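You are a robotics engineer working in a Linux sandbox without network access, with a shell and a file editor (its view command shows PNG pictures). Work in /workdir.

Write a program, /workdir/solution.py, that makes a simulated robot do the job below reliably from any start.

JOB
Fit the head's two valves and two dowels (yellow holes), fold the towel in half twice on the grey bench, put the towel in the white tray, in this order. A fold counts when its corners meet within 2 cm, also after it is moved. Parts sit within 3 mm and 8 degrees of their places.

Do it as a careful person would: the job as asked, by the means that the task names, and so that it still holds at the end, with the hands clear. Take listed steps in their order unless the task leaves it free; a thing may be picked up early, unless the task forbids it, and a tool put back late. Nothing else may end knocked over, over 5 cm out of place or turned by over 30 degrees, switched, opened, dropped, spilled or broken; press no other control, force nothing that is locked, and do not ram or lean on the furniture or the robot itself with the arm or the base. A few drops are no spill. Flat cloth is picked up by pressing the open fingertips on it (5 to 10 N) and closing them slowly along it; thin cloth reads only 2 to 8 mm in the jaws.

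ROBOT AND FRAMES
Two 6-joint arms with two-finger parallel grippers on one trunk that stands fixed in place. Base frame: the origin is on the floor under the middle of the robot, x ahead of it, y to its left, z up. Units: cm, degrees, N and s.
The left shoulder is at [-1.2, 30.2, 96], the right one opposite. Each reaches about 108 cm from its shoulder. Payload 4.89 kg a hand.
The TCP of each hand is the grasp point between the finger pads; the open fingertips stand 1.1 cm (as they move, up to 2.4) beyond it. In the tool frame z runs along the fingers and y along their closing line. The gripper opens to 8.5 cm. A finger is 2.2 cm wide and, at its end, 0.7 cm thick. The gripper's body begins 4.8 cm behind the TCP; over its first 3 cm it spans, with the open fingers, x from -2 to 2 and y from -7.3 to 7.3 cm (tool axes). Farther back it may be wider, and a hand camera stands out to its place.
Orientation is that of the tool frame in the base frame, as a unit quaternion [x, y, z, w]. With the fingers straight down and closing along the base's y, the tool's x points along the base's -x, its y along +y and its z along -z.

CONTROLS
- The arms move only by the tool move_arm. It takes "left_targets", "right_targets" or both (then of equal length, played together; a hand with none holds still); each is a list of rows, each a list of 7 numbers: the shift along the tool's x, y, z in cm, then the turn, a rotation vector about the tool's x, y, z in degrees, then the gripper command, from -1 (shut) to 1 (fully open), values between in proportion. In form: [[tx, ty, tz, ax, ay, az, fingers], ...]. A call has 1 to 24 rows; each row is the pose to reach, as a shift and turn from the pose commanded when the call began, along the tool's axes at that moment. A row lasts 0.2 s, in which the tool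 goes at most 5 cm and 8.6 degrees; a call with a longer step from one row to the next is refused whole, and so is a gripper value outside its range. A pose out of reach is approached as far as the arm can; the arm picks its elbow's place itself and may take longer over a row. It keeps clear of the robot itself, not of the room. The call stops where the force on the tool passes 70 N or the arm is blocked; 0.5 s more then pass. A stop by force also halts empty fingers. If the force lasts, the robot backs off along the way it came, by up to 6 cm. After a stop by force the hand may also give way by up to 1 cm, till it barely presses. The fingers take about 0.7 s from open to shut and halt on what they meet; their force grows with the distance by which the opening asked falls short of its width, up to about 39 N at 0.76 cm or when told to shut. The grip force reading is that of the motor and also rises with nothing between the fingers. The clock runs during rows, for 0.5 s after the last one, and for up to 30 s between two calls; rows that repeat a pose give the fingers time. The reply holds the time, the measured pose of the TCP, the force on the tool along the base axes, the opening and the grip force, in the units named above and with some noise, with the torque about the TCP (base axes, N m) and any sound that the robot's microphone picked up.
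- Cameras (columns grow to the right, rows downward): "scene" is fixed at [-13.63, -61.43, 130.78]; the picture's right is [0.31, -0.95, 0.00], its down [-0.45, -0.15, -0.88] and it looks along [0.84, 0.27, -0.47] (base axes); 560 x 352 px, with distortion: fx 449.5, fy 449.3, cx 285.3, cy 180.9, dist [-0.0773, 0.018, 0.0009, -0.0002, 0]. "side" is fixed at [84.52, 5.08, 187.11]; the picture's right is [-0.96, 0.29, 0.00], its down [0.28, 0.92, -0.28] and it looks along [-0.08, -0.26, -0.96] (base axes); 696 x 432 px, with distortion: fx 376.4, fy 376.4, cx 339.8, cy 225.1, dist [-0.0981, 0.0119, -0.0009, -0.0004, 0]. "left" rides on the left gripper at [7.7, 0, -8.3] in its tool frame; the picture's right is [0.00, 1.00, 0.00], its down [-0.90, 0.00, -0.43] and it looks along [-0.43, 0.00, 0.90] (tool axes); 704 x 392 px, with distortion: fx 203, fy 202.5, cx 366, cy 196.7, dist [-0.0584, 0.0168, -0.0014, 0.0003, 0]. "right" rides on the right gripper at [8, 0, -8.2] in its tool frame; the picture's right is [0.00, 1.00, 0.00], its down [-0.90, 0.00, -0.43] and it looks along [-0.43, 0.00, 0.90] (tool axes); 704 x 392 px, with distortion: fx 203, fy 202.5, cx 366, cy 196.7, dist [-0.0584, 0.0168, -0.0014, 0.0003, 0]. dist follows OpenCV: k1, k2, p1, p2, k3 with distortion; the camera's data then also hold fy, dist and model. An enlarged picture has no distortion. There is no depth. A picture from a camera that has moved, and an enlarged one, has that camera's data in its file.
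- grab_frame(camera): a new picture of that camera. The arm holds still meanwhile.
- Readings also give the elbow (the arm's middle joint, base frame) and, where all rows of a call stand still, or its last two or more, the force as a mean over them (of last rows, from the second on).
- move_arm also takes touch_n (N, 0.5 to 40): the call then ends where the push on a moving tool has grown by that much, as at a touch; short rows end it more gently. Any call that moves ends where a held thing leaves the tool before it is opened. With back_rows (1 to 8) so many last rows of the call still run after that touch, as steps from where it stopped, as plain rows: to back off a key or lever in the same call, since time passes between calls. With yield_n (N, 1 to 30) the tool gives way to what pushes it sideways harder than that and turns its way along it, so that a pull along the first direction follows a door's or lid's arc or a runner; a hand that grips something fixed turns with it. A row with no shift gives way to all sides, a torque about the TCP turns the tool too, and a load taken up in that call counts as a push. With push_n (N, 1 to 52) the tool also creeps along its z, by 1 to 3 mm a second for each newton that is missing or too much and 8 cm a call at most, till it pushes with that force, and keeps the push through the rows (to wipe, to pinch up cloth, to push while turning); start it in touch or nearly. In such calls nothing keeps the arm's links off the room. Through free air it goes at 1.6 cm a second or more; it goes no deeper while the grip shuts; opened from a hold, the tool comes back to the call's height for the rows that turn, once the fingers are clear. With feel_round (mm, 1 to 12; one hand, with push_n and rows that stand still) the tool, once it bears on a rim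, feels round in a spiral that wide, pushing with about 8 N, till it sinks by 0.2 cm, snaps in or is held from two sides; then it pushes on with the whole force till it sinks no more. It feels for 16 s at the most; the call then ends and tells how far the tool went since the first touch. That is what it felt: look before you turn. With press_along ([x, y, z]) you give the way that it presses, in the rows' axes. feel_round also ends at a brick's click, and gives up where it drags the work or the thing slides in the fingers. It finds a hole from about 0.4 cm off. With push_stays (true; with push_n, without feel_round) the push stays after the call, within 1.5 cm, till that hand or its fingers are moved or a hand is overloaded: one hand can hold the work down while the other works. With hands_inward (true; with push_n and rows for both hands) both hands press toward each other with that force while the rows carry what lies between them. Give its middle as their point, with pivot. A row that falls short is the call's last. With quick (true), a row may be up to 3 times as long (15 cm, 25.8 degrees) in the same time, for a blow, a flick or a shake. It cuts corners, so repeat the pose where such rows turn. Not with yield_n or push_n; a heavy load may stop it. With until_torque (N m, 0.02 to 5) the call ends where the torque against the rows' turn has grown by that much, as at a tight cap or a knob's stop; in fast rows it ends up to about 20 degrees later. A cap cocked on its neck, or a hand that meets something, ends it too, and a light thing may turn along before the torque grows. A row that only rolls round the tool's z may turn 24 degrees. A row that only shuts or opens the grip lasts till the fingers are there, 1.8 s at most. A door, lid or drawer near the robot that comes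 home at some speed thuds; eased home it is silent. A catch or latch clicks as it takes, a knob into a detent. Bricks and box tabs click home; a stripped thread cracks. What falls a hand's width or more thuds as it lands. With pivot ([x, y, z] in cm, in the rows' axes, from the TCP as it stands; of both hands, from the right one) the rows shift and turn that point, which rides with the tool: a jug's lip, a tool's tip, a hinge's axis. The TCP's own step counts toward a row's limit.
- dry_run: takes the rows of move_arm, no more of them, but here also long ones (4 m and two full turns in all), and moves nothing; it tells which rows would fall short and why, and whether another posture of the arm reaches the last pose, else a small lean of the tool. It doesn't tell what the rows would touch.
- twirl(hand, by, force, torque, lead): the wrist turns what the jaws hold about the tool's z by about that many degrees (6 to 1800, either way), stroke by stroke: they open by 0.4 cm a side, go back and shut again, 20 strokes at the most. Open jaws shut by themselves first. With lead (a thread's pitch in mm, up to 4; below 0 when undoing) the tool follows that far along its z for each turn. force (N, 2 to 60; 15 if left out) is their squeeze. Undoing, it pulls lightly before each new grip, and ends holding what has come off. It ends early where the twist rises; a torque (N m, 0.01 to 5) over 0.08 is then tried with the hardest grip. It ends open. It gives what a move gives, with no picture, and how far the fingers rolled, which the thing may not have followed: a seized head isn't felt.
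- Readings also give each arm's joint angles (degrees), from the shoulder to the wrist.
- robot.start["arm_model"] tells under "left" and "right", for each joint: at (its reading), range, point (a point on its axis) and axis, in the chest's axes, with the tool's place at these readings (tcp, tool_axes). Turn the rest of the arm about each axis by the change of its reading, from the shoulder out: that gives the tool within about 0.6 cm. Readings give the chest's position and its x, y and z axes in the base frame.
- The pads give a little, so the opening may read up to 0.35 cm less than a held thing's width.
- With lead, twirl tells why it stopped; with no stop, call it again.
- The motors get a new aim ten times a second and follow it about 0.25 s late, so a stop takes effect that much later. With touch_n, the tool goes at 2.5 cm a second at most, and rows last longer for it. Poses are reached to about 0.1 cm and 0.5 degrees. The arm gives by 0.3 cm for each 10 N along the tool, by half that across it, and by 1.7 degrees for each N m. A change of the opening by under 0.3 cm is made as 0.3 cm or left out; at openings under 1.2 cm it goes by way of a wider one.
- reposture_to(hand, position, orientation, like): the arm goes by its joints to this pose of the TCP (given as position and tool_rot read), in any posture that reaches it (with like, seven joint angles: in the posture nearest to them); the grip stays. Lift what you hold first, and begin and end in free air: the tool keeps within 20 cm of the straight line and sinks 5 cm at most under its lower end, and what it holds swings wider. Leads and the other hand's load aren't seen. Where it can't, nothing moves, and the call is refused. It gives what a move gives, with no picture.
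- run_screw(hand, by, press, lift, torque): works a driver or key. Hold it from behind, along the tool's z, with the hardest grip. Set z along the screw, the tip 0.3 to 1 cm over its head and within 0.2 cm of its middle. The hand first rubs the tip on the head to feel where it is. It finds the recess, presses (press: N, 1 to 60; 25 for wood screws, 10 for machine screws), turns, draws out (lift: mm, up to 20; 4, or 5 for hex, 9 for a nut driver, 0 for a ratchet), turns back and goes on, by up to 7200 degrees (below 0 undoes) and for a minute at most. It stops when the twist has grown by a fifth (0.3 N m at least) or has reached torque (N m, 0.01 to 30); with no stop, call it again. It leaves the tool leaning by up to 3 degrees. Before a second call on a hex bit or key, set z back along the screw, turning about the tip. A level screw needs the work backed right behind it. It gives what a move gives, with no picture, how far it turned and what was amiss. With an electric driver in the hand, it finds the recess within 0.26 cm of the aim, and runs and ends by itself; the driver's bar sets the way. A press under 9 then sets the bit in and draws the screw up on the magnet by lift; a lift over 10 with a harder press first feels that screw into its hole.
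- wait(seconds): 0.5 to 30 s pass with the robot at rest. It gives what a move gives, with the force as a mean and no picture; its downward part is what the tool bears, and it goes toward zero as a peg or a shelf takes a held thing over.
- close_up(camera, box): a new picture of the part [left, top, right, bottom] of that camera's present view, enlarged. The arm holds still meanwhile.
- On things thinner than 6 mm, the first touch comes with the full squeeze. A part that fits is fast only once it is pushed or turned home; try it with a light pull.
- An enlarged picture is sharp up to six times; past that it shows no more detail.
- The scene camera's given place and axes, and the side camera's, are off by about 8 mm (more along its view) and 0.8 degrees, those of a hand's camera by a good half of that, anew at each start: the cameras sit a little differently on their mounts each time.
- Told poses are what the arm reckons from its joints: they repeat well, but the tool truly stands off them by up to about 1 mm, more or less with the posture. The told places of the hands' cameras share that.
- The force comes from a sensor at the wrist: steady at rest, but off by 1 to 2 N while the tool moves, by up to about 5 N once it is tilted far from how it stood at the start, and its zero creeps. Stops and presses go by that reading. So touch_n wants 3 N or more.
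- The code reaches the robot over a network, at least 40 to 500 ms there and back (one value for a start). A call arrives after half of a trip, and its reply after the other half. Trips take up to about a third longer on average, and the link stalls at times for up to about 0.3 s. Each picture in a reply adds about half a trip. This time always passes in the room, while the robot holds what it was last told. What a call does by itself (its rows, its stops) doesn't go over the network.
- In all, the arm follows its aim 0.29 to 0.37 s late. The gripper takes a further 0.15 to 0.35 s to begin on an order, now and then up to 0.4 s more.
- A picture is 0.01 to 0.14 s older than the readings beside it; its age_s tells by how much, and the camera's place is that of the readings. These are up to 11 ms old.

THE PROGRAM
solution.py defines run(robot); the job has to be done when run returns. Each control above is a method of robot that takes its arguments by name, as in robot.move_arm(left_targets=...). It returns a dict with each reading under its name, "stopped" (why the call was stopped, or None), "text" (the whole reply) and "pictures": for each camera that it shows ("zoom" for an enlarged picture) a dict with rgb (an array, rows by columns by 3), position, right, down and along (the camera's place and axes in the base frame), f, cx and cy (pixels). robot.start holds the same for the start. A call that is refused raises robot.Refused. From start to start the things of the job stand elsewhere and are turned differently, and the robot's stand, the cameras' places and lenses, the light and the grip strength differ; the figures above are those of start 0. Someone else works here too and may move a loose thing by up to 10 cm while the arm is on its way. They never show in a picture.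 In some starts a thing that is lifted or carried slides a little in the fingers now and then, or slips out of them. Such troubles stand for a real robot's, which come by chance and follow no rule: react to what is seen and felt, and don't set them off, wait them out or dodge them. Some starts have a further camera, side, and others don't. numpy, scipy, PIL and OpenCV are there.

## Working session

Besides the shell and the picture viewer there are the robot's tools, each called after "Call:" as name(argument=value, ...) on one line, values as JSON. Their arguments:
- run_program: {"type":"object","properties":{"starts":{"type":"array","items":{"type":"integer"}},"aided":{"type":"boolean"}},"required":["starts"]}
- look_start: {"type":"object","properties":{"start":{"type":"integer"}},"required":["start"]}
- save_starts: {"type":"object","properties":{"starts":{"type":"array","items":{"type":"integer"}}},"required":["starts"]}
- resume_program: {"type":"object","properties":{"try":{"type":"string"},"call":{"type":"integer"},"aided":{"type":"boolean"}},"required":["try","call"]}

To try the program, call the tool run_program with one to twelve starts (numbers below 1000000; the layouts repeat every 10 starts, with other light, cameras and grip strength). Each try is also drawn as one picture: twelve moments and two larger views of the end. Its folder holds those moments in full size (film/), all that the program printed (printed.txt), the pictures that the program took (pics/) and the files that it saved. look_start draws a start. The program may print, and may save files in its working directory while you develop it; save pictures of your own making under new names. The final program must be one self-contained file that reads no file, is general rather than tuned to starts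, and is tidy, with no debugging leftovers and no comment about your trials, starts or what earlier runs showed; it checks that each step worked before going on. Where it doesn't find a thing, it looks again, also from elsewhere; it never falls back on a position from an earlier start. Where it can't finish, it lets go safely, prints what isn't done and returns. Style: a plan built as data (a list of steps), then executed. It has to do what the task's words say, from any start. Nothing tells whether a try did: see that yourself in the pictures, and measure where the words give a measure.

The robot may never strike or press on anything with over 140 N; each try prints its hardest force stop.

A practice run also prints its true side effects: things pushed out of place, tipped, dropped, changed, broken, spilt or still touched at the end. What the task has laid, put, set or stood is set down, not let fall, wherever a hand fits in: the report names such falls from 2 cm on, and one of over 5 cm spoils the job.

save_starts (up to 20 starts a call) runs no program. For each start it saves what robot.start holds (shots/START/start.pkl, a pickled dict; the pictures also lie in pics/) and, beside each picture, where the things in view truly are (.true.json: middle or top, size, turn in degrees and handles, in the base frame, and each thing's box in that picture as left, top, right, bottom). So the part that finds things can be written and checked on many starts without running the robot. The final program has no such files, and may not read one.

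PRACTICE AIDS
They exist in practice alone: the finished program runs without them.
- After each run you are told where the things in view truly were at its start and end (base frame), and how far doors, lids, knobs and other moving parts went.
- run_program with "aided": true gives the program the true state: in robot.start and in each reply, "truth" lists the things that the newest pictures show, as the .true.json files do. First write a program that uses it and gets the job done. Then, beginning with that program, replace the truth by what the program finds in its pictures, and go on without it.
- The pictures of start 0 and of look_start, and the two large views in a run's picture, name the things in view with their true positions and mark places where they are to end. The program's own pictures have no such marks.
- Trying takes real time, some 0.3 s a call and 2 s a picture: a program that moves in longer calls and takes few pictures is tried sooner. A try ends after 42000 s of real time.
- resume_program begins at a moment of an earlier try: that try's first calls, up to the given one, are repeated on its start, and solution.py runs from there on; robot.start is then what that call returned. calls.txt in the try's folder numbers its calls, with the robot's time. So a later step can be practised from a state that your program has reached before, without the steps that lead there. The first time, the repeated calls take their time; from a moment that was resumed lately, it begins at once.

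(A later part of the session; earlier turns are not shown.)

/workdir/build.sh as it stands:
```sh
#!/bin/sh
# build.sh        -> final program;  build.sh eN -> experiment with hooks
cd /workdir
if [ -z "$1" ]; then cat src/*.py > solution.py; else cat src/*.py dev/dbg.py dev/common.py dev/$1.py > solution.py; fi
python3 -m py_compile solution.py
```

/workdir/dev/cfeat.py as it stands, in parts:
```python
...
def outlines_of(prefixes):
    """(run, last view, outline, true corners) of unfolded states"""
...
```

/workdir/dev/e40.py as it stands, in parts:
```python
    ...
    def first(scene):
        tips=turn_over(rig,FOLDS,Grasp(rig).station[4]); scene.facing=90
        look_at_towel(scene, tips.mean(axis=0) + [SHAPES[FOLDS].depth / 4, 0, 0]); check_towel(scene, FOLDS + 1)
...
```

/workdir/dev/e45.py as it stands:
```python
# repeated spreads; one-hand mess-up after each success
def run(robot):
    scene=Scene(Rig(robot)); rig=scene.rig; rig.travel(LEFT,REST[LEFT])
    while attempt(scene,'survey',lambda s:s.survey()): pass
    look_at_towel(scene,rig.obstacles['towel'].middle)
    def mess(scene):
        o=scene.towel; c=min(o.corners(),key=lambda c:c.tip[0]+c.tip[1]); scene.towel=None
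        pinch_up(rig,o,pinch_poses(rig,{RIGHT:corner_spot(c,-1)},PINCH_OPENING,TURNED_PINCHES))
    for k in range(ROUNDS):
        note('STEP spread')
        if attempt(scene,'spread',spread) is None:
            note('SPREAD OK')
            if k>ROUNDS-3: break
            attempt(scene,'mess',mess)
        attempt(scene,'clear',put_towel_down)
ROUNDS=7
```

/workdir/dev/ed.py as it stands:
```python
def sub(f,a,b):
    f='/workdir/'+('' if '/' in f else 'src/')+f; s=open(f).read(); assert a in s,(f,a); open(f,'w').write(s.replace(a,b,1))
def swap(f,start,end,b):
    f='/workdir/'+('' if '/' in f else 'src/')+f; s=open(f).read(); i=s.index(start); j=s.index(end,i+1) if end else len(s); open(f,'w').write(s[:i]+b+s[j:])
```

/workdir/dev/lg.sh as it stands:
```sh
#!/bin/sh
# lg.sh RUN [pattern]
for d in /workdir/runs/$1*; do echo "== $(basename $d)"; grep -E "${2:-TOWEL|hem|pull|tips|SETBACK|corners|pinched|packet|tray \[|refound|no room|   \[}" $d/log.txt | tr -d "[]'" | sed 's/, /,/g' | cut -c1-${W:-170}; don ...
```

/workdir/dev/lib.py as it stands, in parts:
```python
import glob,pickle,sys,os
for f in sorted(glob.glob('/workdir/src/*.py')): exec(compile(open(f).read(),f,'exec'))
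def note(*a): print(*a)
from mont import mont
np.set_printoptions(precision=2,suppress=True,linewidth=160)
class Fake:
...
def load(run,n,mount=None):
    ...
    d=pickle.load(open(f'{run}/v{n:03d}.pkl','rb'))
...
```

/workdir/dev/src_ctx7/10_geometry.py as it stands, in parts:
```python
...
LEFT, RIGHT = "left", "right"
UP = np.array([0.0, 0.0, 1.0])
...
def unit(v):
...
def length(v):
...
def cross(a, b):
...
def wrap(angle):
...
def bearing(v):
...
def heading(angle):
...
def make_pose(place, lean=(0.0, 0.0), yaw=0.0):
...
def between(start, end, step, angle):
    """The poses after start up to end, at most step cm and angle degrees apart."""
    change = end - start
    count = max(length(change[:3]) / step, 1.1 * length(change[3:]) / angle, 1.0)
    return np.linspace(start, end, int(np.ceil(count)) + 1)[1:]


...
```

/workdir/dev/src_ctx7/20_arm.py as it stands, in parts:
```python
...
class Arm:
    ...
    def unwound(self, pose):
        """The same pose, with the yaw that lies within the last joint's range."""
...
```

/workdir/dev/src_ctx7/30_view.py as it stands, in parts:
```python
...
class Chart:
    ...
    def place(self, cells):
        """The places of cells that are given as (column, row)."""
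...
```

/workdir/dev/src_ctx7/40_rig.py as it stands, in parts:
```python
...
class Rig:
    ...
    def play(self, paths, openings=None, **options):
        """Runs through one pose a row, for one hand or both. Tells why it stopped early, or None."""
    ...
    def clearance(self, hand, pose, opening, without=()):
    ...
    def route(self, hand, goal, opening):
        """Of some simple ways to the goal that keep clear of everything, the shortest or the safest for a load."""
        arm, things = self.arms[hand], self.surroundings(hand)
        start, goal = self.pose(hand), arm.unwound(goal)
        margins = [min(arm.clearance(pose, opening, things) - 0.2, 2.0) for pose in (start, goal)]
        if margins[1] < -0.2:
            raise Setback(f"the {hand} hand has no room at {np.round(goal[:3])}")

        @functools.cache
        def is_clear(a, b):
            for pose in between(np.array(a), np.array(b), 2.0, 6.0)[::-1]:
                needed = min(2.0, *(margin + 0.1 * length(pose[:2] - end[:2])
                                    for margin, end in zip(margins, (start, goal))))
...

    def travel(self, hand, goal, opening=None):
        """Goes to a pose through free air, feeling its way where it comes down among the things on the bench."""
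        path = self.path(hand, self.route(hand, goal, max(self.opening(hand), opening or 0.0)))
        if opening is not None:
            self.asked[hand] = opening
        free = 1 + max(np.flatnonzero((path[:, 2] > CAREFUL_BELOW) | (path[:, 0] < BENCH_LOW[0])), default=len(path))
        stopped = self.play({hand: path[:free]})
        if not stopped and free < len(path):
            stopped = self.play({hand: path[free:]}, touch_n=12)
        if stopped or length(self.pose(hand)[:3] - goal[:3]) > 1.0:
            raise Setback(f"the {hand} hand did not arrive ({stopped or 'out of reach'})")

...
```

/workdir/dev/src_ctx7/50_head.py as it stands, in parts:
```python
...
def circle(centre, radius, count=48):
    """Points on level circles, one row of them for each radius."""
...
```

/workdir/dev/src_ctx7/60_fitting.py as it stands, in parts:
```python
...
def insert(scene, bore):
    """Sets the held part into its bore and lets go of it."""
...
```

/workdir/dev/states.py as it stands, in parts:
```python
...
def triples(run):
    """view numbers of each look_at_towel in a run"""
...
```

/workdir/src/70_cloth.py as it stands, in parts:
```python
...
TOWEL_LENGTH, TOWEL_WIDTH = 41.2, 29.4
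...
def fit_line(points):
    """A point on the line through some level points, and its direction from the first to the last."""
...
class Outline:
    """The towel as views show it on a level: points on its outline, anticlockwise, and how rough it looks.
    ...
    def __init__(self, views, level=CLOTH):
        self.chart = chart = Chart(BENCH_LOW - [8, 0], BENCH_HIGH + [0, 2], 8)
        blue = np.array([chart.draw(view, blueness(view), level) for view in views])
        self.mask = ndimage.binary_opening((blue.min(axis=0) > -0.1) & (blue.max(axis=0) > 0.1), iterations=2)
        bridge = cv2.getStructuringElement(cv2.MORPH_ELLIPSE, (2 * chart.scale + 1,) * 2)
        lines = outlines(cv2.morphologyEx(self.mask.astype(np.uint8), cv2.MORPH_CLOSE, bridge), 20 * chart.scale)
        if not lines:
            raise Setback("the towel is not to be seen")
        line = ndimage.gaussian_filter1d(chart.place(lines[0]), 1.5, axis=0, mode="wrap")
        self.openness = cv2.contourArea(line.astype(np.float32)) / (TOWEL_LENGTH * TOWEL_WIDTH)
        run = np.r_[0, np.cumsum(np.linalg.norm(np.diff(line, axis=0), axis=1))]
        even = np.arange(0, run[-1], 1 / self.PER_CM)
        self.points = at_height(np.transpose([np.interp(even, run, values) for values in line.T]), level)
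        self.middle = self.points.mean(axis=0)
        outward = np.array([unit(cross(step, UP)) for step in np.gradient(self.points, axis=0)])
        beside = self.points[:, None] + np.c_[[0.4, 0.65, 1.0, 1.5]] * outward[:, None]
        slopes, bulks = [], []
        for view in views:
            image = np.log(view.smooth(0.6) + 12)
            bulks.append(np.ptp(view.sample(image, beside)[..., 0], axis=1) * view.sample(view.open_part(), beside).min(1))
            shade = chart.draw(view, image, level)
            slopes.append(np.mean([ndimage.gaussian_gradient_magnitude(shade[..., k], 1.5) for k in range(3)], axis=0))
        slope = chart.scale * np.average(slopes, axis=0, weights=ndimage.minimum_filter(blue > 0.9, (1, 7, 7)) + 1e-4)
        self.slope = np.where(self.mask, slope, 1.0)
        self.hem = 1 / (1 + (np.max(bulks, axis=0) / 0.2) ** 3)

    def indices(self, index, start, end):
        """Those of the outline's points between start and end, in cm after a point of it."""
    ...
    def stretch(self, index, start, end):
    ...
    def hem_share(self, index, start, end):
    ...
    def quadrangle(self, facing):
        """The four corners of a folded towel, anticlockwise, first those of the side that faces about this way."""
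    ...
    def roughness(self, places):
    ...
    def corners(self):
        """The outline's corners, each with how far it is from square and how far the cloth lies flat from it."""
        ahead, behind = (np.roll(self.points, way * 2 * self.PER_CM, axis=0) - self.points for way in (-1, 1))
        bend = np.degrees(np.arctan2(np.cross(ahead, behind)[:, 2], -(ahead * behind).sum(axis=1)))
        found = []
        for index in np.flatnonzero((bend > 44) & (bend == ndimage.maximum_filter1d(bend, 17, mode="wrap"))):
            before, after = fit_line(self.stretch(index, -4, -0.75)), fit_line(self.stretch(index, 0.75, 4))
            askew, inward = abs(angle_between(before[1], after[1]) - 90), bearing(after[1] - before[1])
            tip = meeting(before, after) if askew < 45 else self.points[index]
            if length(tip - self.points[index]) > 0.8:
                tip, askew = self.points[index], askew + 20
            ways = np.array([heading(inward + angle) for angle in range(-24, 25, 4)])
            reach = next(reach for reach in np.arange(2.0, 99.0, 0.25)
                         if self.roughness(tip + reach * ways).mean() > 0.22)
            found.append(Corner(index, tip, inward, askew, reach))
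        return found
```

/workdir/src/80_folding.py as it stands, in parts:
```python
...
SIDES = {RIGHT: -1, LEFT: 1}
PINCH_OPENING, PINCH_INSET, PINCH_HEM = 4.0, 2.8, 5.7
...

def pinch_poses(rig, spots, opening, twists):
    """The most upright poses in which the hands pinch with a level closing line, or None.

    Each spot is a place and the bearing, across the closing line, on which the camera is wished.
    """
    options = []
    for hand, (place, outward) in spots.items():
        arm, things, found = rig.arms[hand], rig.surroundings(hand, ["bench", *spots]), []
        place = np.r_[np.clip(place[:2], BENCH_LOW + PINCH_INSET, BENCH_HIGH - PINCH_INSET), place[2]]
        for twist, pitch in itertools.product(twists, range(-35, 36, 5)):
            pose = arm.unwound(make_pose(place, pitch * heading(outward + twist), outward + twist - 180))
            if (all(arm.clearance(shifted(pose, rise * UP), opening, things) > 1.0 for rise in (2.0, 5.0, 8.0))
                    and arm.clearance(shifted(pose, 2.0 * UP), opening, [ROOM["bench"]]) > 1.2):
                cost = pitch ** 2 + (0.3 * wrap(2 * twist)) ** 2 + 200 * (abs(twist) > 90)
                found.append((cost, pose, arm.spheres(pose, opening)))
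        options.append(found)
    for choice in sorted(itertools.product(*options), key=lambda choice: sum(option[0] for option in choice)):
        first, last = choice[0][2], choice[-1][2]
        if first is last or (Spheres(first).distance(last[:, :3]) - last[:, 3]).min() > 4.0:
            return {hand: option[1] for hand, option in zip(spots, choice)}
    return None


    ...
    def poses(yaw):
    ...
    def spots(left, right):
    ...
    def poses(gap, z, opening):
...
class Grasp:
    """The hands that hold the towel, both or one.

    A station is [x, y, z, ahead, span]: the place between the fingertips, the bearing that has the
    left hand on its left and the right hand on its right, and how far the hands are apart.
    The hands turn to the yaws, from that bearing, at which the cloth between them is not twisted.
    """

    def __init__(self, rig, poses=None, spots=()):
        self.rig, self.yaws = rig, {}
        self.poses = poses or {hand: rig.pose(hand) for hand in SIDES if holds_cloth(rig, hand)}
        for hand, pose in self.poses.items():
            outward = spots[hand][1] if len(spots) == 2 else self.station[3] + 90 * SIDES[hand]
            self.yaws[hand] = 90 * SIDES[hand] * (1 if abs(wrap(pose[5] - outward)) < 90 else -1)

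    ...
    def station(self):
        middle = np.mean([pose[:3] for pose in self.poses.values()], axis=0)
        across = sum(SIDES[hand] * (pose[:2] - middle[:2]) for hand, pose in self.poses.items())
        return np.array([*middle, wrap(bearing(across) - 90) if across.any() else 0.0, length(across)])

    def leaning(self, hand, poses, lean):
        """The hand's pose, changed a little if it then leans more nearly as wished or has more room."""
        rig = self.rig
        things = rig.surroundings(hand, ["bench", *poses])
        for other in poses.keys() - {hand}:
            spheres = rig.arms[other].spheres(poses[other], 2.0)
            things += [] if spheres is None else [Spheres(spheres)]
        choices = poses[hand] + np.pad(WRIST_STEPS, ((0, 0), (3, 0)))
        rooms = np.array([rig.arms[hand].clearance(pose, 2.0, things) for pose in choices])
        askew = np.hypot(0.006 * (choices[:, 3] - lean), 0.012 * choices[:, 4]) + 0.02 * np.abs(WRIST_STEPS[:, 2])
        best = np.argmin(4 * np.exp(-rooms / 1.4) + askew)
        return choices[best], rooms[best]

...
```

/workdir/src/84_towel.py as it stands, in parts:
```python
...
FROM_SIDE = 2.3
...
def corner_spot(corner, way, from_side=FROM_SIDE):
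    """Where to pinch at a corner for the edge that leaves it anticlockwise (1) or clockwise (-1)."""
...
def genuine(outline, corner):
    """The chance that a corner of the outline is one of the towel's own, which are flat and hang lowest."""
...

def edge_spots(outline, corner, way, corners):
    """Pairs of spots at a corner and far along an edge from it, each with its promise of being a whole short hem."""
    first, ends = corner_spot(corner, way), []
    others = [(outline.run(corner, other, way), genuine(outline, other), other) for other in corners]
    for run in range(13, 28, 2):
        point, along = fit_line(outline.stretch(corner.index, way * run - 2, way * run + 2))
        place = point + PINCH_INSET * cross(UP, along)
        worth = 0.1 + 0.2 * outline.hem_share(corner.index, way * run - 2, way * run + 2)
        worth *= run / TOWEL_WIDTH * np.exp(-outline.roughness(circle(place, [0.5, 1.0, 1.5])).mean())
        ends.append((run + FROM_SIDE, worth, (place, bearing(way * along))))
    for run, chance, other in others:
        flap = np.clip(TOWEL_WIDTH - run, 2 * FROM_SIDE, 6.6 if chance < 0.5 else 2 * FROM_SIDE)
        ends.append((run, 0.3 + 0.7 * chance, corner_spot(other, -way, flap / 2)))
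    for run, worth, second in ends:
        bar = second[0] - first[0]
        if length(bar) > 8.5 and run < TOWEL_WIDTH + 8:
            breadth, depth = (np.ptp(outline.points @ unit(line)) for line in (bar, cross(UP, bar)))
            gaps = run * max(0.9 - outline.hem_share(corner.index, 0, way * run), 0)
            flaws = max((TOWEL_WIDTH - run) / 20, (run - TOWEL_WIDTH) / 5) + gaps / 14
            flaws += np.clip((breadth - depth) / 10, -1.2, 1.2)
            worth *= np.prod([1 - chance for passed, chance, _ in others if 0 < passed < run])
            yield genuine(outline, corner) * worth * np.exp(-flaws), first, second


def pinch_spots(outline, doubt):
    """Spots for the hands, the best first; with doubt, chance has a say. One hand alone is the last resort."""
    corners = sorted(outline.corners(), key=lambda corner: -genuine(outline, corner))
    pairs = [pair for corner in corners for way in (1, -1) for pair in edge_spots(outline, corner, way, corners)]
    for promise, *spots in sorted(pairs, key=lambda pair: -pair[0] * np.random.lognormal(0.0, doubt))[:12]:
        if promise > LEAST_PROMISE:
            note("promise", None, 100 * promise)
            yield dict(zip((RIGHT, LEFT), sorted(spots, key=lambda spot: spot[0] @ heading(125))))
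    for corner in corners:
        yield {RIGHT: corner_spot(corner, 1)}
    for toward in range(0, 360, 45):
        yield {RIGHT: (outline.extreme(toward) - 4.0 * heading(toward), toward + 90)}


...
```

```bash
cd /workdir && cat > dev/p1.py <<'E'
from ed import *
sub('10_geometry.py','1.1 * length(change[3:])','1.2 * length(change[3:])')
sub('40_rig.py','''        margins = [min(arm.clearance(pose, opening, things) - 0.2, 2.0) for pose in (start, goal)]''','''        margins = [np.clip(arm.clearance(pose, opening, things) - 0.2, -9.0, 2.0) for pose in (start, goal)]''')
sub('40_rig.py','''        path = self.path(hand, self.route(''','''        self.unwind(hand)
        path = self.path(hand, self.route(''')
sub('40_rig.py','''    def travel(self''','''    def unwind(self, hand):
        """Rolls the hand back a little if its last joint is near an end of its range."""
        roll = self.state[hand + "_joint angles"][-1] * (1 if hand == LEFT else -1)
        if abs(roll) > 168:
            self.play({hand: self.pose(hand) - np.outer([7, 14, 21], [0, 0, 0, 0, 0, np.sign(roll)])})

    def travel(self''')
sub('80_folding.py','''    Each spot is a place and the bearing, across the closing line, on which the camera is wished.
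    """
    options = []
''','''    Each spot is a place and the bearing, across the closing line, on which the camera is wished.
    The wrists keep room to turn these bearings to the robot's left and right.
    """
    options, ahead = [], station_of({hand: place for hand, (place, _) in spots.items()})[3]
''')
sub('80_folding.py','''        for twist, pitch in itertools.product(twists, range(-35, 36, 5)):
            pose = arm.unwound(make_pose(place, pitch * heading(outward + twist), outward + twist - 180))
            if (all(''','''        turned = (wrap(ahead + 90 * SIDES[hand] - outward) - ahead) * (len(spots) - 1)
        for twist, pitch in itertools.product(twists, range(-35, 36, 5)):
            pose = arm.unwound(make_pose(place, pitch * heading(outward + twist), outward + twist - 180))
            if (abs(pose[5] + turned) < 180
                    and all(''')
sub('80_folding.py','''def pinch_poses(''','''def station_of(places):
    """The [x, y, z, ahead, span] of the hands at these places: the place between them, the bearing that
    has the left hand on its left and the right hand on its right, and how far the hands are apart."""
    middle = np.mean([place[:3] for place in places.values()], axis=0)
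    across = sum(SIDES[hand] * (place[:2] - middle[:2]) for hand, place in places.items())
    return np.array([*middle, wrap(bearing(across) - 90) if across.any() else 0.0, length(across)])


def pinch_poses(''')
swap('80_folding.py','''    """The hands that hold the towel, both or one.''','''    def __init__(self, rig, poses''','''    """The hands that hold the towel, both or one, and the yaws at which the cloth between them is not twisted."""

''')
swap('80_folding.py','''        middle = np.mean([pose[:3] for pose in self.poses.values()], axis=0)''','''    def leaning''','''        return station_of(self.poses)

''')
sub('80_folding.py','''        best = np.argmin(4 * np.exp''','''        rooms[np.linalg.norm(choices[:, 3:5], axis=1) > 78] = -100.0
        best = np.argmin(4 * np.exp''')
swap('84_towel.py','''        worth = 0.1 + 0.2 * outline''','''            worth *= np.prod''','''        worth = 0.15 + 0.35 * outline.hem_share(corner.index, way * run - 2, way * run + 2)
        worth *= run / TOWEL_WIDTH * np.exp(-outline.roughness(circle(place, [0.5, 1.0, 1.5])).mean())
        ends.append((run + FROM_SIDE, worth, (place, bearing(way * along))))
    for run, chance, other in others:
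        flap = np.clip(TOWEL_WIDTH - run, 2 * FROM_SIDE, 6.6 if chance < 0.5 else 2 * FROM_SIDE)
        fits = max(abs(run - TOWEL_WIDTH), abs(length(other.tip - corner.tip) - TOWEL_WIDTH)) < 2.0
        ends.append((run, (0.3 * run / TOWEL_WIDTH + chance ** 2) * (1 + 9 * fits), corner_spot(other, -way, flap / 2)))
    for run, worth, second in ends:
        bar = second[0] - first[0]
        if length(bar) > 8.5 and run < TOWEL_WIDTH + 8:
            breadth, depth = (max(np.ptp(outline.points @ unit(line)), TOWEL_WIDTH - 2) for line in (bar, cross(UP, bar)))
            gaps = run * max(0.9 - outline.hem_share(corner.index, 0, way * run), 0)
            flaws = max((TOWEL_WIDTH - run) / 20, (run - TOWEL_WIDTH) / 5) + gaps / 10
            flaws += np.clip((breadth - depth) / 5, -1.2, 1.2)
''')
E
python3 dev/p1.py; BAD=1 python3 dev/choice.py 6 5.3 067 069 070; echo; cat > /tmp/h2.py <<'E'
import sys; sys.path.insert(0,'/workdir/dev')
from cfeat import *
for r,n,o,C in outlines_of(['067','070']):
    cs=[c for c in o.corners() if c.askew<25]
    for a,b in itertools.permutations(cs,2):
        if abs(length(a.tip-b.tip)-29.4)<2 and o.run(a,b,1)<33:
            print(r,n,round(bearing(b.tip-a.tip)),'len %.1f'%length(a.tip-b.tip),'hem',*[round(o.hem_share(a.index,s,s+7),2) for s in (0,7,15,22)],'reach',a.reach,b.reach,'askew',round(a.askew),round(b.askew),'real',[np.linalg.norm((C-c.tip)[:,:2],axis=1).min().round(1).item() for c in (a,b)])
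r='067_start47'
for tr in triples(r)[3:]:
    o=Outline([load(r,n) for n in tr]); q=o.quadrangle(180); ix=[np.argmin(np.linalg.norm(o.points-c,axis=1)) for c in q]
    print(tr,[round(o.hem_share(i,1,13),2) for i in ix])
E
python3 /tmp/h2.py
```

```text
067/46:302 23 ; 067/46:339 03 ; 067/46:371 01 ; 067/46:401 23 ; 067/46:459 12 ; 067/47:269 23 ; 067/47:299 -0 ; 067/47:329 23 ; 067/47:363 01 OK; 067/49:287 23 ; 067/49:331 12 ; 067/49:370 02 ; 067/49:400 03 ; 067/49:436 02 ; 069/50:35 23 ; 069/50:58 23 ; 069/50:81 23 ; 069/50:104 03 ; 069/50:127 23 ; 069/50:149 -1 ; 069/50:171 03 ; 070/54:35 23 ; 070/54:67 01 OK; 070/54:104 -2 ; 070/54:140 -3 ; 070/54:169 01 ; 070/54:261 -3 ; 070/54:291 23 ; 070/54:329 -1 ; 070/56:35 23 ; 070/56:71 03 ; 070/57:35 -3 ; 070/57:67 01 ; 070/57:97 -2 ; 070/57:175 01 ; 070/57:208 23 ; 070/57:241 01 ; 070/57:273 23 ; 070/57:320 23 ; 070/59:35 23 ; 070/59:67 01 OK; 070/59:105 -3 ; 070/59:164 02 ; 070/59:187 23 ; 070/59:210 -1 ; 
067_start46 401 -179 len 28.7 hem 0.87 0.98 0.94 0.85 reach 23.5 20.75 askew 6 2 real [9.5, 0.1]
067_start46 401 -78 len 27.5 hem 0.95 0.96 0.9 0.61 reach 20.75 2.0 askew 2 14 real [0.1, 0.2]
067_start47 299 -67 len 29.3 hem 0.97 0.94 0.82 0.73 reach 13.25 4.75 askew 1 7 real [0.3, 3.1]
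067_start47 329 86 len 29.1 hem 0.63 0.21 0.02 0.07 reach 2.75 3.0 askew 10 5 real [4.2, 7.7]
067_start47 329 -171 len 27.5 hem 0.73 0.67 0.95 0.83 reach 3.0 25.0 askew 5 5 real [7.7, 0.1]
067_start47 363 85 len 29.5 hem 0.72 0.62 0.04 0.32 reach 2.0 23.5 askew 9 0 real [5.1, 7.2]
067_start47 363 -92 len 29.6 hem 0.97 0.98 0.93 0.95 reach 24.0 23.0 askew 3 4 real [0.2, 0.1]
067_start49 400 93 len 28.1 hem 0.5 0.36 0.2 0.08 reach 2.0 8.5 askew 2 18 real [10.2, 4.3]
070_start54 67 87 len 27.9 hem 0.04 0.11 0.54 0.53 reach 34.5 2.5 askew 4 5 real [2.4, 0.3]
070_start54 67 -87 len 29.6 hem 0.95 0.57 0.54 0.64 reach 32.75 33.25 askew 6 3 real [0.1, 0.5]
070_start54 104 8 len 30.6 hem 0.92 0.95 0.98 0.51 reach 10.5 5.5 askew 1 15 real [0.2, 9.0]
070_start54 140 86 len 28.2 hem 0.11 0.16 0.09 0.34 reach 2.0 4.0 askew 12 10 real [9.4, 7.4]
070_start54 329 -86 len 30.1 hem 0.42 0.4 0.61 0.15 reach 12.75 3.25 askew 7 6 real [0.6, 9.7]
070_start56 71 180 len 31.1 hem 0.81 0.99 0.95 0.95 reach 2.0 20.75 askew 2 0 real [0.2, 0.1]
070_start57 208 -92 len 28.4 hem 0.29 0.61 0.93 0.92 reach 2.25 33.5 askew 2 7 real [0.1, 0.1]
070_start57 241 -98 len 27.7 hem 0.09 0.58 0.97 0.96 reach 28.0 29.25 askew 13 3 real [3.5, 0.2]
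070_start57 273 88 len 30.8 hem 0.38 0.2 0.14 0.67 reach 2.0 2.0 askew 22 6 real [7.3, 5.3]
070_start59 67 -81 len 29.7 hem 0.98 0.98 0.88 0.97 reach 31.5 30.75 askew 2 4 real [0.1, 0.2]
070_start59 67 8 len 30.8 hem 0.9 0.91 0.98 0.79 reach 30.75 2.0 askew 4 24 real [0.2, 0.9]
070_start59 105 1 len 27.8 hem 0.71 0.58 0.41 0.72 reach 7.25 5.25 askew 5 2 real [0.4, 8.6]
(359, 361, 363) [np.float32(0.98), np.float32(0.93), np.float32(0.69), np.float32(0.8)]
(400, 402, 404) [np.float32(0.95), np.float32(0.57), np.float32(0.93), np.float32(0.88)]
(435, 437, 439) [np.float32(0.75), np.float32(0.65), np.float32(0.49), np.float32(0.62)]
(466, 468, 470) [np.float32(0.33), np.float32(0.69), np.float32(0.04), np.float32(0.83)]
```

```bash
cd /workdir && cat > dev/p1.py <<'E'
from ed import *
sub('84_towel.py','''        fits = max(abs(run - TOWEL_WIDTH), abs(length(other.tip - corner.tip) - TOWEL_WIDTH)) < 2.0
        ends.append((run, (0.3 * run / TOWEL_WIDTH + chance ** 2) * (1 + 9 * fits), corner_spot(other, -way, flap / 2)))
''','''        ends.append((run, 0.4 * run / TOWEL_WIDTH + chance ** 2, corner_spot(other, -way, flap / 2)))
''')
sub('84_towel.py','''np.clip((breadth - depth) / 5, -1.2, 1.2)''','''np.clip((breadth - depth) / 5, -1.2, 1.2) + 1.5 * min(way * unit(bar)[1], 0.0)''')
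sub('84_towel.py','''TOWEL_WIDTH - 2) for line''','''TOWEL_WIDTH) for line''')
E
python3 dev/p1.py; BAD=1 python3 dev/choice.py 6 5.3 067 069 070; ./build.sh e45 && echo ok
```

```text
067/46:302 03 ; 067/46:339 13 ; 067/46:371 01 ; 067/46:401 23 ; 067/46:459 12 ; 067/47:269 03 ; 067/47:299 -0 ; 067/47:329 23 ; 067/47:363 01 OK; 067/49:287 23 ; 067/49:331 12 ; 067/49:370 13 ; 067/49:400 03 ; 067/49:436 02 ; 069/50:35 03 ; 069/50:58 23 ; 069/50:81 23 ; 069/50:104 03 ; 069/50:127 23 ; 069/50:149 01 ; 069/50:171 03 ; 070/54:35 03 ; 070/54:67 01 OK; 070/54:104 -2 ; 070/54:140 -3 ; 070/54:169 01 ; 070/54:261 -3 ; 070/54:291 23 ; 070/54:329 -1 ; 070/56:35 03 ; 070/56:71 01 ; 070/57:35 03 ; 070/57:67 01 ; 070/57:97 -2 ; 070/57:175 01 ; 070/57:208 23 ; 070/57:241 01 ; 070/57:273 -0 ; 070/57:320 23 ; 070/59:35 23 ; 070/59:67 01 OK; 070/59:105 -3 ; 070/59:164 -2 ; 070/59:187 23 ; 070/59:210 -1 ; ok
```

View /tmp/m.png

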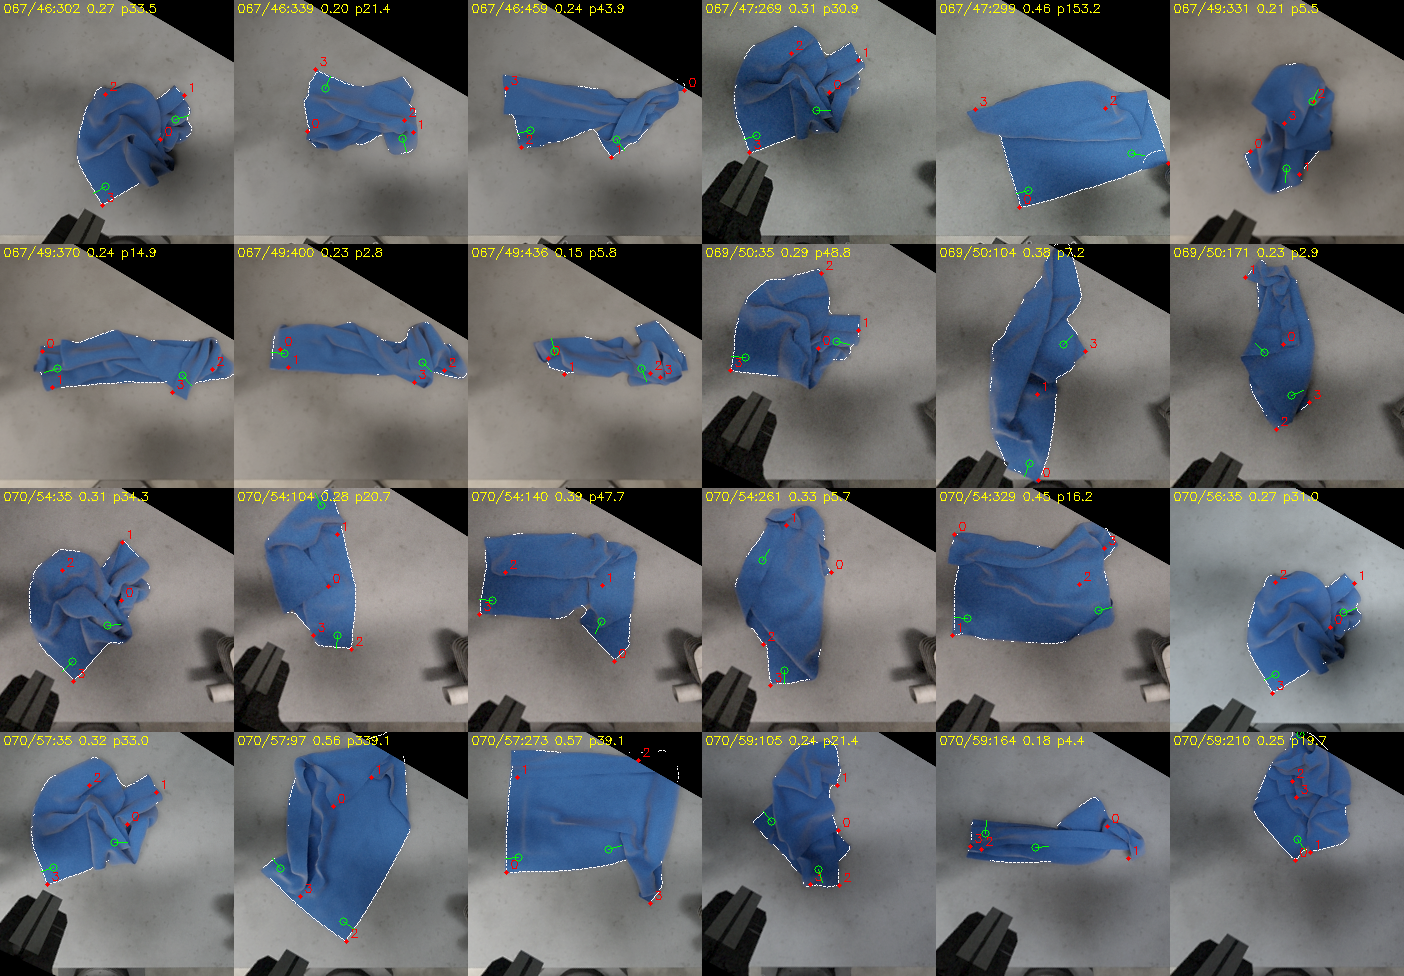

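```bash
cd /workdir && cat > dev/p1.py <<'E'
from ed import *
swap('84_towel.py','def edge_spots(','def pinch_spots(','''def hem_likeness(outline, corner, run, bar):
    """How much the outline from a corner on, for this run and in about the bar's direction, looks like a short hem."""
    passed = outline.indices(corner.index, 0, run)
    breadth, depth = (max(np.ptp(outline.points @ line), TOWEL_WIDTH) for line in (bar, cross(UP, bar)))
    gaps = np.clip(0.9 - outline.hem[passed], 0, 1).sum() / outline.PER_CM
    notches = np.clip(-outline.bend[passed] - 15, 0, 180).sum() / outline.PER_CM
    in_front = np.clip(-np.sign(run) * bar[1], 0, 1) * np.interp(outline.openness, (0.38, 0.48), (0, 1))
    flaws = max((TOWEL_WIDTH - abs(run)) / 20, (abs(run) - TOWEL_WIDTH) / 5) + gaps / 12 + notches / 100
    return np.exp(1.2 * in_front + np.clip((depth - breadth) / 4, -1.5, 1.5) - flaws)


def edge_spots(outline, corner, way, corners):
    """Pairs of spots at a corner and far along an edge from it, each with its promise of spanning a short hem."""
    first, ends = corner_spot(corner, way), []
    others = [(outline.run(corner, other, way), genuine(outline, other), other) for other in corners]
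    for run in range(13, 28, 2):
        point, along = fit_line(outline.stretch(corner.index, way * run - 2, way * run + 2))
        place = point + PINCH_INSET * cross(UP, along)
        worth = 0.15 + 0.35 * outline.hem_share(corner.index, way * run - 2, way * run + 2)
        worth *= run / TOWEL_WIDTH * np.exp(-outline.roughness(circle(place, [0.5, 1.0, 1.5])).mean())
        ends.append((run + FROM_SIDE, worth, (place, bearing(way * along))))
    for run, chance, other in others:
        flap = np.clip(TOWEL_WIDTH - run, 2 * FROM_SIDE, 6.6 if chance < 0.5 else 2 * FROM_SIDE)
        ends.append((run, 0.4 * run / TOWEL_WIDTH + chance ** 2, corner_spot(other, -way, flap / 2)))
    for run, worth, second in ends:
        if length(second[0] - first[0]) > 8.5 and run < TOWEL_WIDTH + 8:
            worth *= genuine(outline, corner) * np.prod([1 - chance for at, chance, _ in others if 0 < at < run])
            yield worth * hem_likeness(outline, corner, way * run, unit(second[0] - first[0])), first, second


''')
sub('70_cloth.py','''        ahead, behind = (np.roll(self.points, way * 2 * self.PER_CM, axis=0) - self.points for way in (-1, 1))
        bend = np.degrees(np.arctan2(np.cross(ahead, behind)[:, 2], -(ahead * behind).sum(axis=1)))
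        found = []
        for index in np.flatnonzero((bend > 44) & (bend == ndimage.maximum_filter1d(bend, 17, mode="wrap"))):
''','''        found = []
        for index in np.flatnonzero(self.bend == np.maximum(ndimage.maximum_filter1d(self.bend, 17, mode="wrap"), 44)):
''')
sub('70_cloth.py','''        outward = np.array([unit(cross(step, UP)) for step in np.gradient(self.points, axis=0)])
''','''        ahead, behind = (np.roll(self.points, way * 2 * self.PER_CM, axis=0) - self.points for way in (-1, 1))
        self.bend = np.degrees(np.arctan2(np.cross(ahead, behind)[:, 2], -(ahead * behind).sum(axis=1)))
        outward = np.array([unit(cross(step, UP)) for step in np.gradient(self.points, axis=0)])
''')
E
python3 dev/p1.py; BAD=1 python3 dev/choice.py 6 5.3 067 069 070; sed -i 's/^ROUNDS=7/ROUNDS=6/' dev/e45.py; ./build.sh e45 && echo ok
```

```text
067/46:302 23 ; 067/46:339 03 ; 067/46:371 01 ; 067/46:401 23 ; 067/46:459 01 ; 067/47:269 23 ; 067/47:299 -0 ; 067/47:329 23 ; 067/47:363 01 OK; 067/49:287 23 ; 067/49:331 12 ; 067/49:370 13 ; 067/49:400 03 ; 067/49:436 -1 ; 069/50:35 23 ; 069/50:58 23 ; 069/50:81 01 ; 069/50:104 03 ; 069/50:127 23 ; 069/50:149 -1 ; 069/50:171 03 ; 070/54:35 23 ; 070/54:67 01 OK; 070/54:104 -2 ; 070/54:140 -3 ; 070/54:169 01 ; 070/54:261 -3 ; 070/54:291 23 ; 070/54:329 -1 ; 070/56:35 23 ; 070/56:71 01 ; 070/57:35 23 ; 070/57:67 01 ; 070/57:97 -2 ; 070/57:175 01 ; 070/57:208 23 ; 070/57:241 01 ; 070/57:273 01 ; 070/57:320 23 ; 070/59:35 23 ; 070/59:67 01 OK; 070/59:105 -3 ; 070/59:164 02 ; 070/59:187 -2 ; 070/59:210 -- ; ok
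```

Call:
run_program(starts=[56,57,51,58], aided=true)

```text
start 56: the program ran to its end; ended at 493 s after 210 calls; force stops 0; side effects: none; picture: runs/071_start56/film.png
truly, at the start (base frame, cm): scraped cylinder head middle [70.4, -42.0, 78.0], turned -14.0 degrees; big lapped valve middle [76.3, -59.1, 73.8], turned -70.0 degrees; small lapped valve middle [62.7, -59.8, 73.7], turned 86.0 degrees; dowel sleeve middle [68.7, -65.1, 77.6], turned -93.0 degrees; dowel sleeve middle [68.5, -68.5, 77.6], turned -93.0 degrees; towel middle [76.1, -12.8, 74.9], its own corners [[75.7, -16.2, 73.1], [83.9, -20.7, 75.8], [84.2, -5.9, 73.1], [63.2, -5.2, 73.1]], 29% lying open; grey bench top [83.5, -28.8, 73.0], turned -90.0 degrees; white tray top [94.6, -52.8, 73.4], turned -91.0 degrees
truly, at the end (base frame, cm): scraped cylinder head middle [70.4, -42.0, 78.0], turned -14.0 degrees; big lapped valve middle [76.3, -59.1, 73.8], turned -70.0 degrees; small lapped valve middle [62.7, -59.8, 73.7], turned 86.0 degrees; dowel sleeve middle [68.7, -65.1, 77.6], turned -93.0 degrees; dowel sleeve middle [68.5, -68.5, 77.6], turned -93.0 degrees; towel middle [83.4, -10.5, 73.5], its own corners [[65.1, 5.1, 73.1], [63.6, -23.6, 73.1], [92.1, -22.3, 73.3], [92.9, 1.9, 73.3]], 77% lying open; grey bench top [83.5, -28.8, 73.0], turned -90.0 degrees; white tray top [94.6, -52.8, 73.4], turned -91.0 degrees
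spread: the towel's near edge does not lie flat
spread: the towel's near edge does not lie flat
spread: the towel's near edge does not lie flat
spread: the towel's near edge does not lie flat

start 57: the program ran to its end; ended at 665 s after 261 calls; force stops 0; side effects: none; picture: runs/071_start57/film.png
truly, at the start (base frame, cm): scraped cylinder head middle [69.0, -36.9, 78.0], turned 57.0 degrees; big lapped valve middle [82.4, -61.4, 73.8], turned 4.0 degrees; small lapped valve middle [69.1, -55.0, 73.7], turned -34.0 degrees; dowel sleeve middle [64.0, -64.8, 77.6], turned -79.0 degrees; dowel sleeve middle [64.6, -68.1, 77.6], turned -79.0 degrees; towel middle [85.4, -5.6, 74.7], its own corners [[84.4, -10.0, 73.1], [90.6, -15.5, 75.3], [91.8, -2.9, 73.4], [73.1, 5.1, 73.1]], 33% lying open; grey bench top [83.5, -28.8, 73.0], turned -90.0 degrees; white tray top [97.1, -55.2, 73.4], turned -90.0 degrees; valve block middle [69.0, -65.6, 75.2], turned -79.0 degrees
truly, at the end (base frame, cm): scraped cylinder head middle [69.0, -36.9, 78.0], turned 57.0 degrees; big lapped valve middle [82.4, -61.4, 73.8], turned 4.0 degrees; small lapped valve middle [69.1, -55.0, 73.7], turned -34.0 degrees; dowel sleeve middle [64.0, -64.8, 77.6], turned -79.0 degrees; dowel sleeve middle [64.6, -68.1, 77.6], turned -79.0 degrees; towel middle [90.7, -7.5, 73.8], its own corners [[100.1, -22.6, 73.6], [74.8, -12.8, 73.3], [93.9, 5.1, 78.7], [103.4, 8.3, 74.2]], 52% lying open; grey bench top [83.5, -28.8, 73.0], turned -90.0 degrees; white tray top [97.1, -55.2, 73.4], turned -90.0 degrees
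spread: the towel's near edge does not lie flat
spread: the towel's near edge does not lie flat
spread: the towel's near edge does not lie flat
spread: the towel does not lie open
spread: the towel's near edge does not lie flat

start 51: the program ran to its end; ended at 724 s after 289 calls; force stops 0; side effects: none; picture: runs/071_start51/film.png
truly, at the start (base frame, cm): scraped cylinder head middle [69.0, -43.2, 78.0], turned 30.0 degrees; big lapped valve middle [77.9, -66.5, 73.8], turned 117.0 degrees; small lapped valve middle [64.7, -70.2, 73.7], turned 1.0 degrees; dowel sleeve middle [63.5, -61.9, 77.6], turned -124.0 degrees; dowel sleeve middle [61.6, -64.7, 77.6], turned -124.0 degrees; towel middle [80.6, -11.6, 74.8], its own corners [[75.5, -13.7, 73.1], [86.4, -21.8, 76.5], [88.4, -14.0, 73.1], [75.3, 2.6, 73.1]], 31% lying open; grey bench top [83.4, -28.8, 73.0], turned -90.0 degrees; white tray top [96.6, -51.7, 73.4], turned -88.0 degrees; valve block middle [66.5, -66.1, 75.2], turned -124.0 degrees
truly, at the end (base frame, cm): scraped cylinder head middle [69.0, -43.2, 78.0], turned 30.0 degrees; big lapped valve middle [77.9, -66.5, 73.8], turned 117.0 degrees; small lapped valve middle [64.7, -70.2, 73.7], turned 1.0 degrees; dowel sleeve middle [63.5, -61.9, 77.6], turned -124.0 degrees; dowel sleeve middle [61.6, -64.7, 77.6], turned -124.0 degrees; towel middle [84.1, -12.4, 74.1], its own corners [[89.6, 0.4, 73.1], [74.4, -5.8, 73.1], [72.0, -13.4, 73.1], [77.7, -23.6, 73.5]], 35% lying open; grey bench top [83.4, -28.8, 73.0], turned -90.0 degrees; white tray top [96.6, -51.7, 73.4], turned -88.0 degrees; measuring jug middle [89.6, 37.7, 67.1], turned -91.0 degrees
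spread: the towel's near edge does not lie flat
spread: the towel's near edge does not lie flat
spread: the towel does not lie open
spread: the fingers missed the towel

start 58: the program ran to its end; ended at 724 s after 294 calls; force stops 0; side effects: none; picture: runs/071_start58/film.png
truly, at the start (base frame, cm): scraped cylinder head middle [71.2, -43.4, 78.0], turned -162.0 degrees; big lapped valve middle [63.7, -71.4, 73.8], turned 120.0 degrees; small lapped valve middle [57.3, -61.9, 73.3], turned 70.0 degrees; dowel sleeve middle [71.7, -60.0, 77.6], turned -95.0 degrees; dowel sleeve middle [71.4, -63.4, 77.6], turned -95.0 degrees; towel middle [72.9, -8.4, 74.8], its own corners [[71.3, -12.4, 73.1], [81.4, -16.8, 75.7], [85.6, -1.4, 73.1], [61.6, 1.9, 73.1]], 33% lying open; grey bench top [83.4, -28.8, 73.0], turned -90.0 degrees; white tray top [96.8, -51.6, 73.4], turned -92.0 degrees
truly, at the end (base frame, cm): scraped cylinder head middle [71.2, -43.4, 78.0], turned -162.0 degrees; big lapped valve middle [63.7, -71.4, 73.8], turned 120.0 degrees; small lapped valve middle [57.3, -61.9, 73.3], turned 70.0 degrees; dowel sleeve middle [71.7, -60.0, 77.6], turned -95.0 degrees; dowel sleeve middle [71.4, -63.4, 77.6], turned -95.0 degrees; towel middle [93.5, -4.3, 74.5], its own corners [[91.7, -21.8, 73.1], [93.3, -19.1, 73.1], [90.5, 9.9, 73.1], [100.1, 7.4, 73.1]], 30% lying open; grey bench top [83.4, -28.8, 73.0], turned -90.0 degrees; white tray top [96.8, -51.6, 73.4], turned -92.0 degrees
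spread: the towel does not lie open
spread: the towel does not lie open
spread: the towel does not lie open
spread: the towel does not lie open
```

```bash
cd /workdir; python3 dev/states.py 7 4.8 071; W=110 dev/lg.sh 071 "pinched|pull|SPREAD OK" | sed -E 's/ [0-9]+s / /; s/(right|left),[0-9.]+,[-0-9.]+,[-0-9.]+,[-0-9.]+,//g' | tr '\n' ';'
```

```text
== 071_start51;43 pinched 0.29 0.23;49 pull 25.13;65 SPREAD OK;71 pinched 0.23;112 pinched 0.29 0.23;116 pull 27.88;142 pinched 0.29 0.33;149 pull 12.78;177 pinched 0.33 0.23;188 pull 25.48;207 SPREAD OK;213 pinched 0.29;252 pinched 0.29 0.23;259 pull 11.53;285 pinched 0.04 0.23;== 071_start56;44 pinched 0.29 0.29;49 pull 20.05;75 pinched 0.48 0.24;82 pull 19.04;111 pinched 0.4 0.29;116 pull 15.44;145 pinched 0.48 0.24;150 pull 19.26;179 pinched 0.4 0.29;188 pull 16.24;210 SPREAD OK;== 071_start57;43 pinched 0.27 0.15;49 pull 26.38;74 pinched 0.44 0.24;79 pull 16.47;107 pinched 0.24 0.24;112 pull 16.84;131 SPREAD OK;137 pinched 0.24;176 pinched 0.48 0.27;181 pull 26.23;206 pinched 0.27 0.32;215 pull 12.55;240 pinched 0.2 0.36;244 pull 27.83;== 071_start58;44 pinched 0.29 0.26;51 pull 22.38;67 SPREAD OK;73 pinched 0.29;113 pinched 0.32 0.26;117 pull 27.8;133 SPREAD OK;139 pinched 0.26;179 pinched 0.29 0.26;184 pull 15.65;208 pinched 0.35;236 pinched 0.32 0.19;243 pull 10.71;269 pinched 0.38 0.45;277 pull 23.32;
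```

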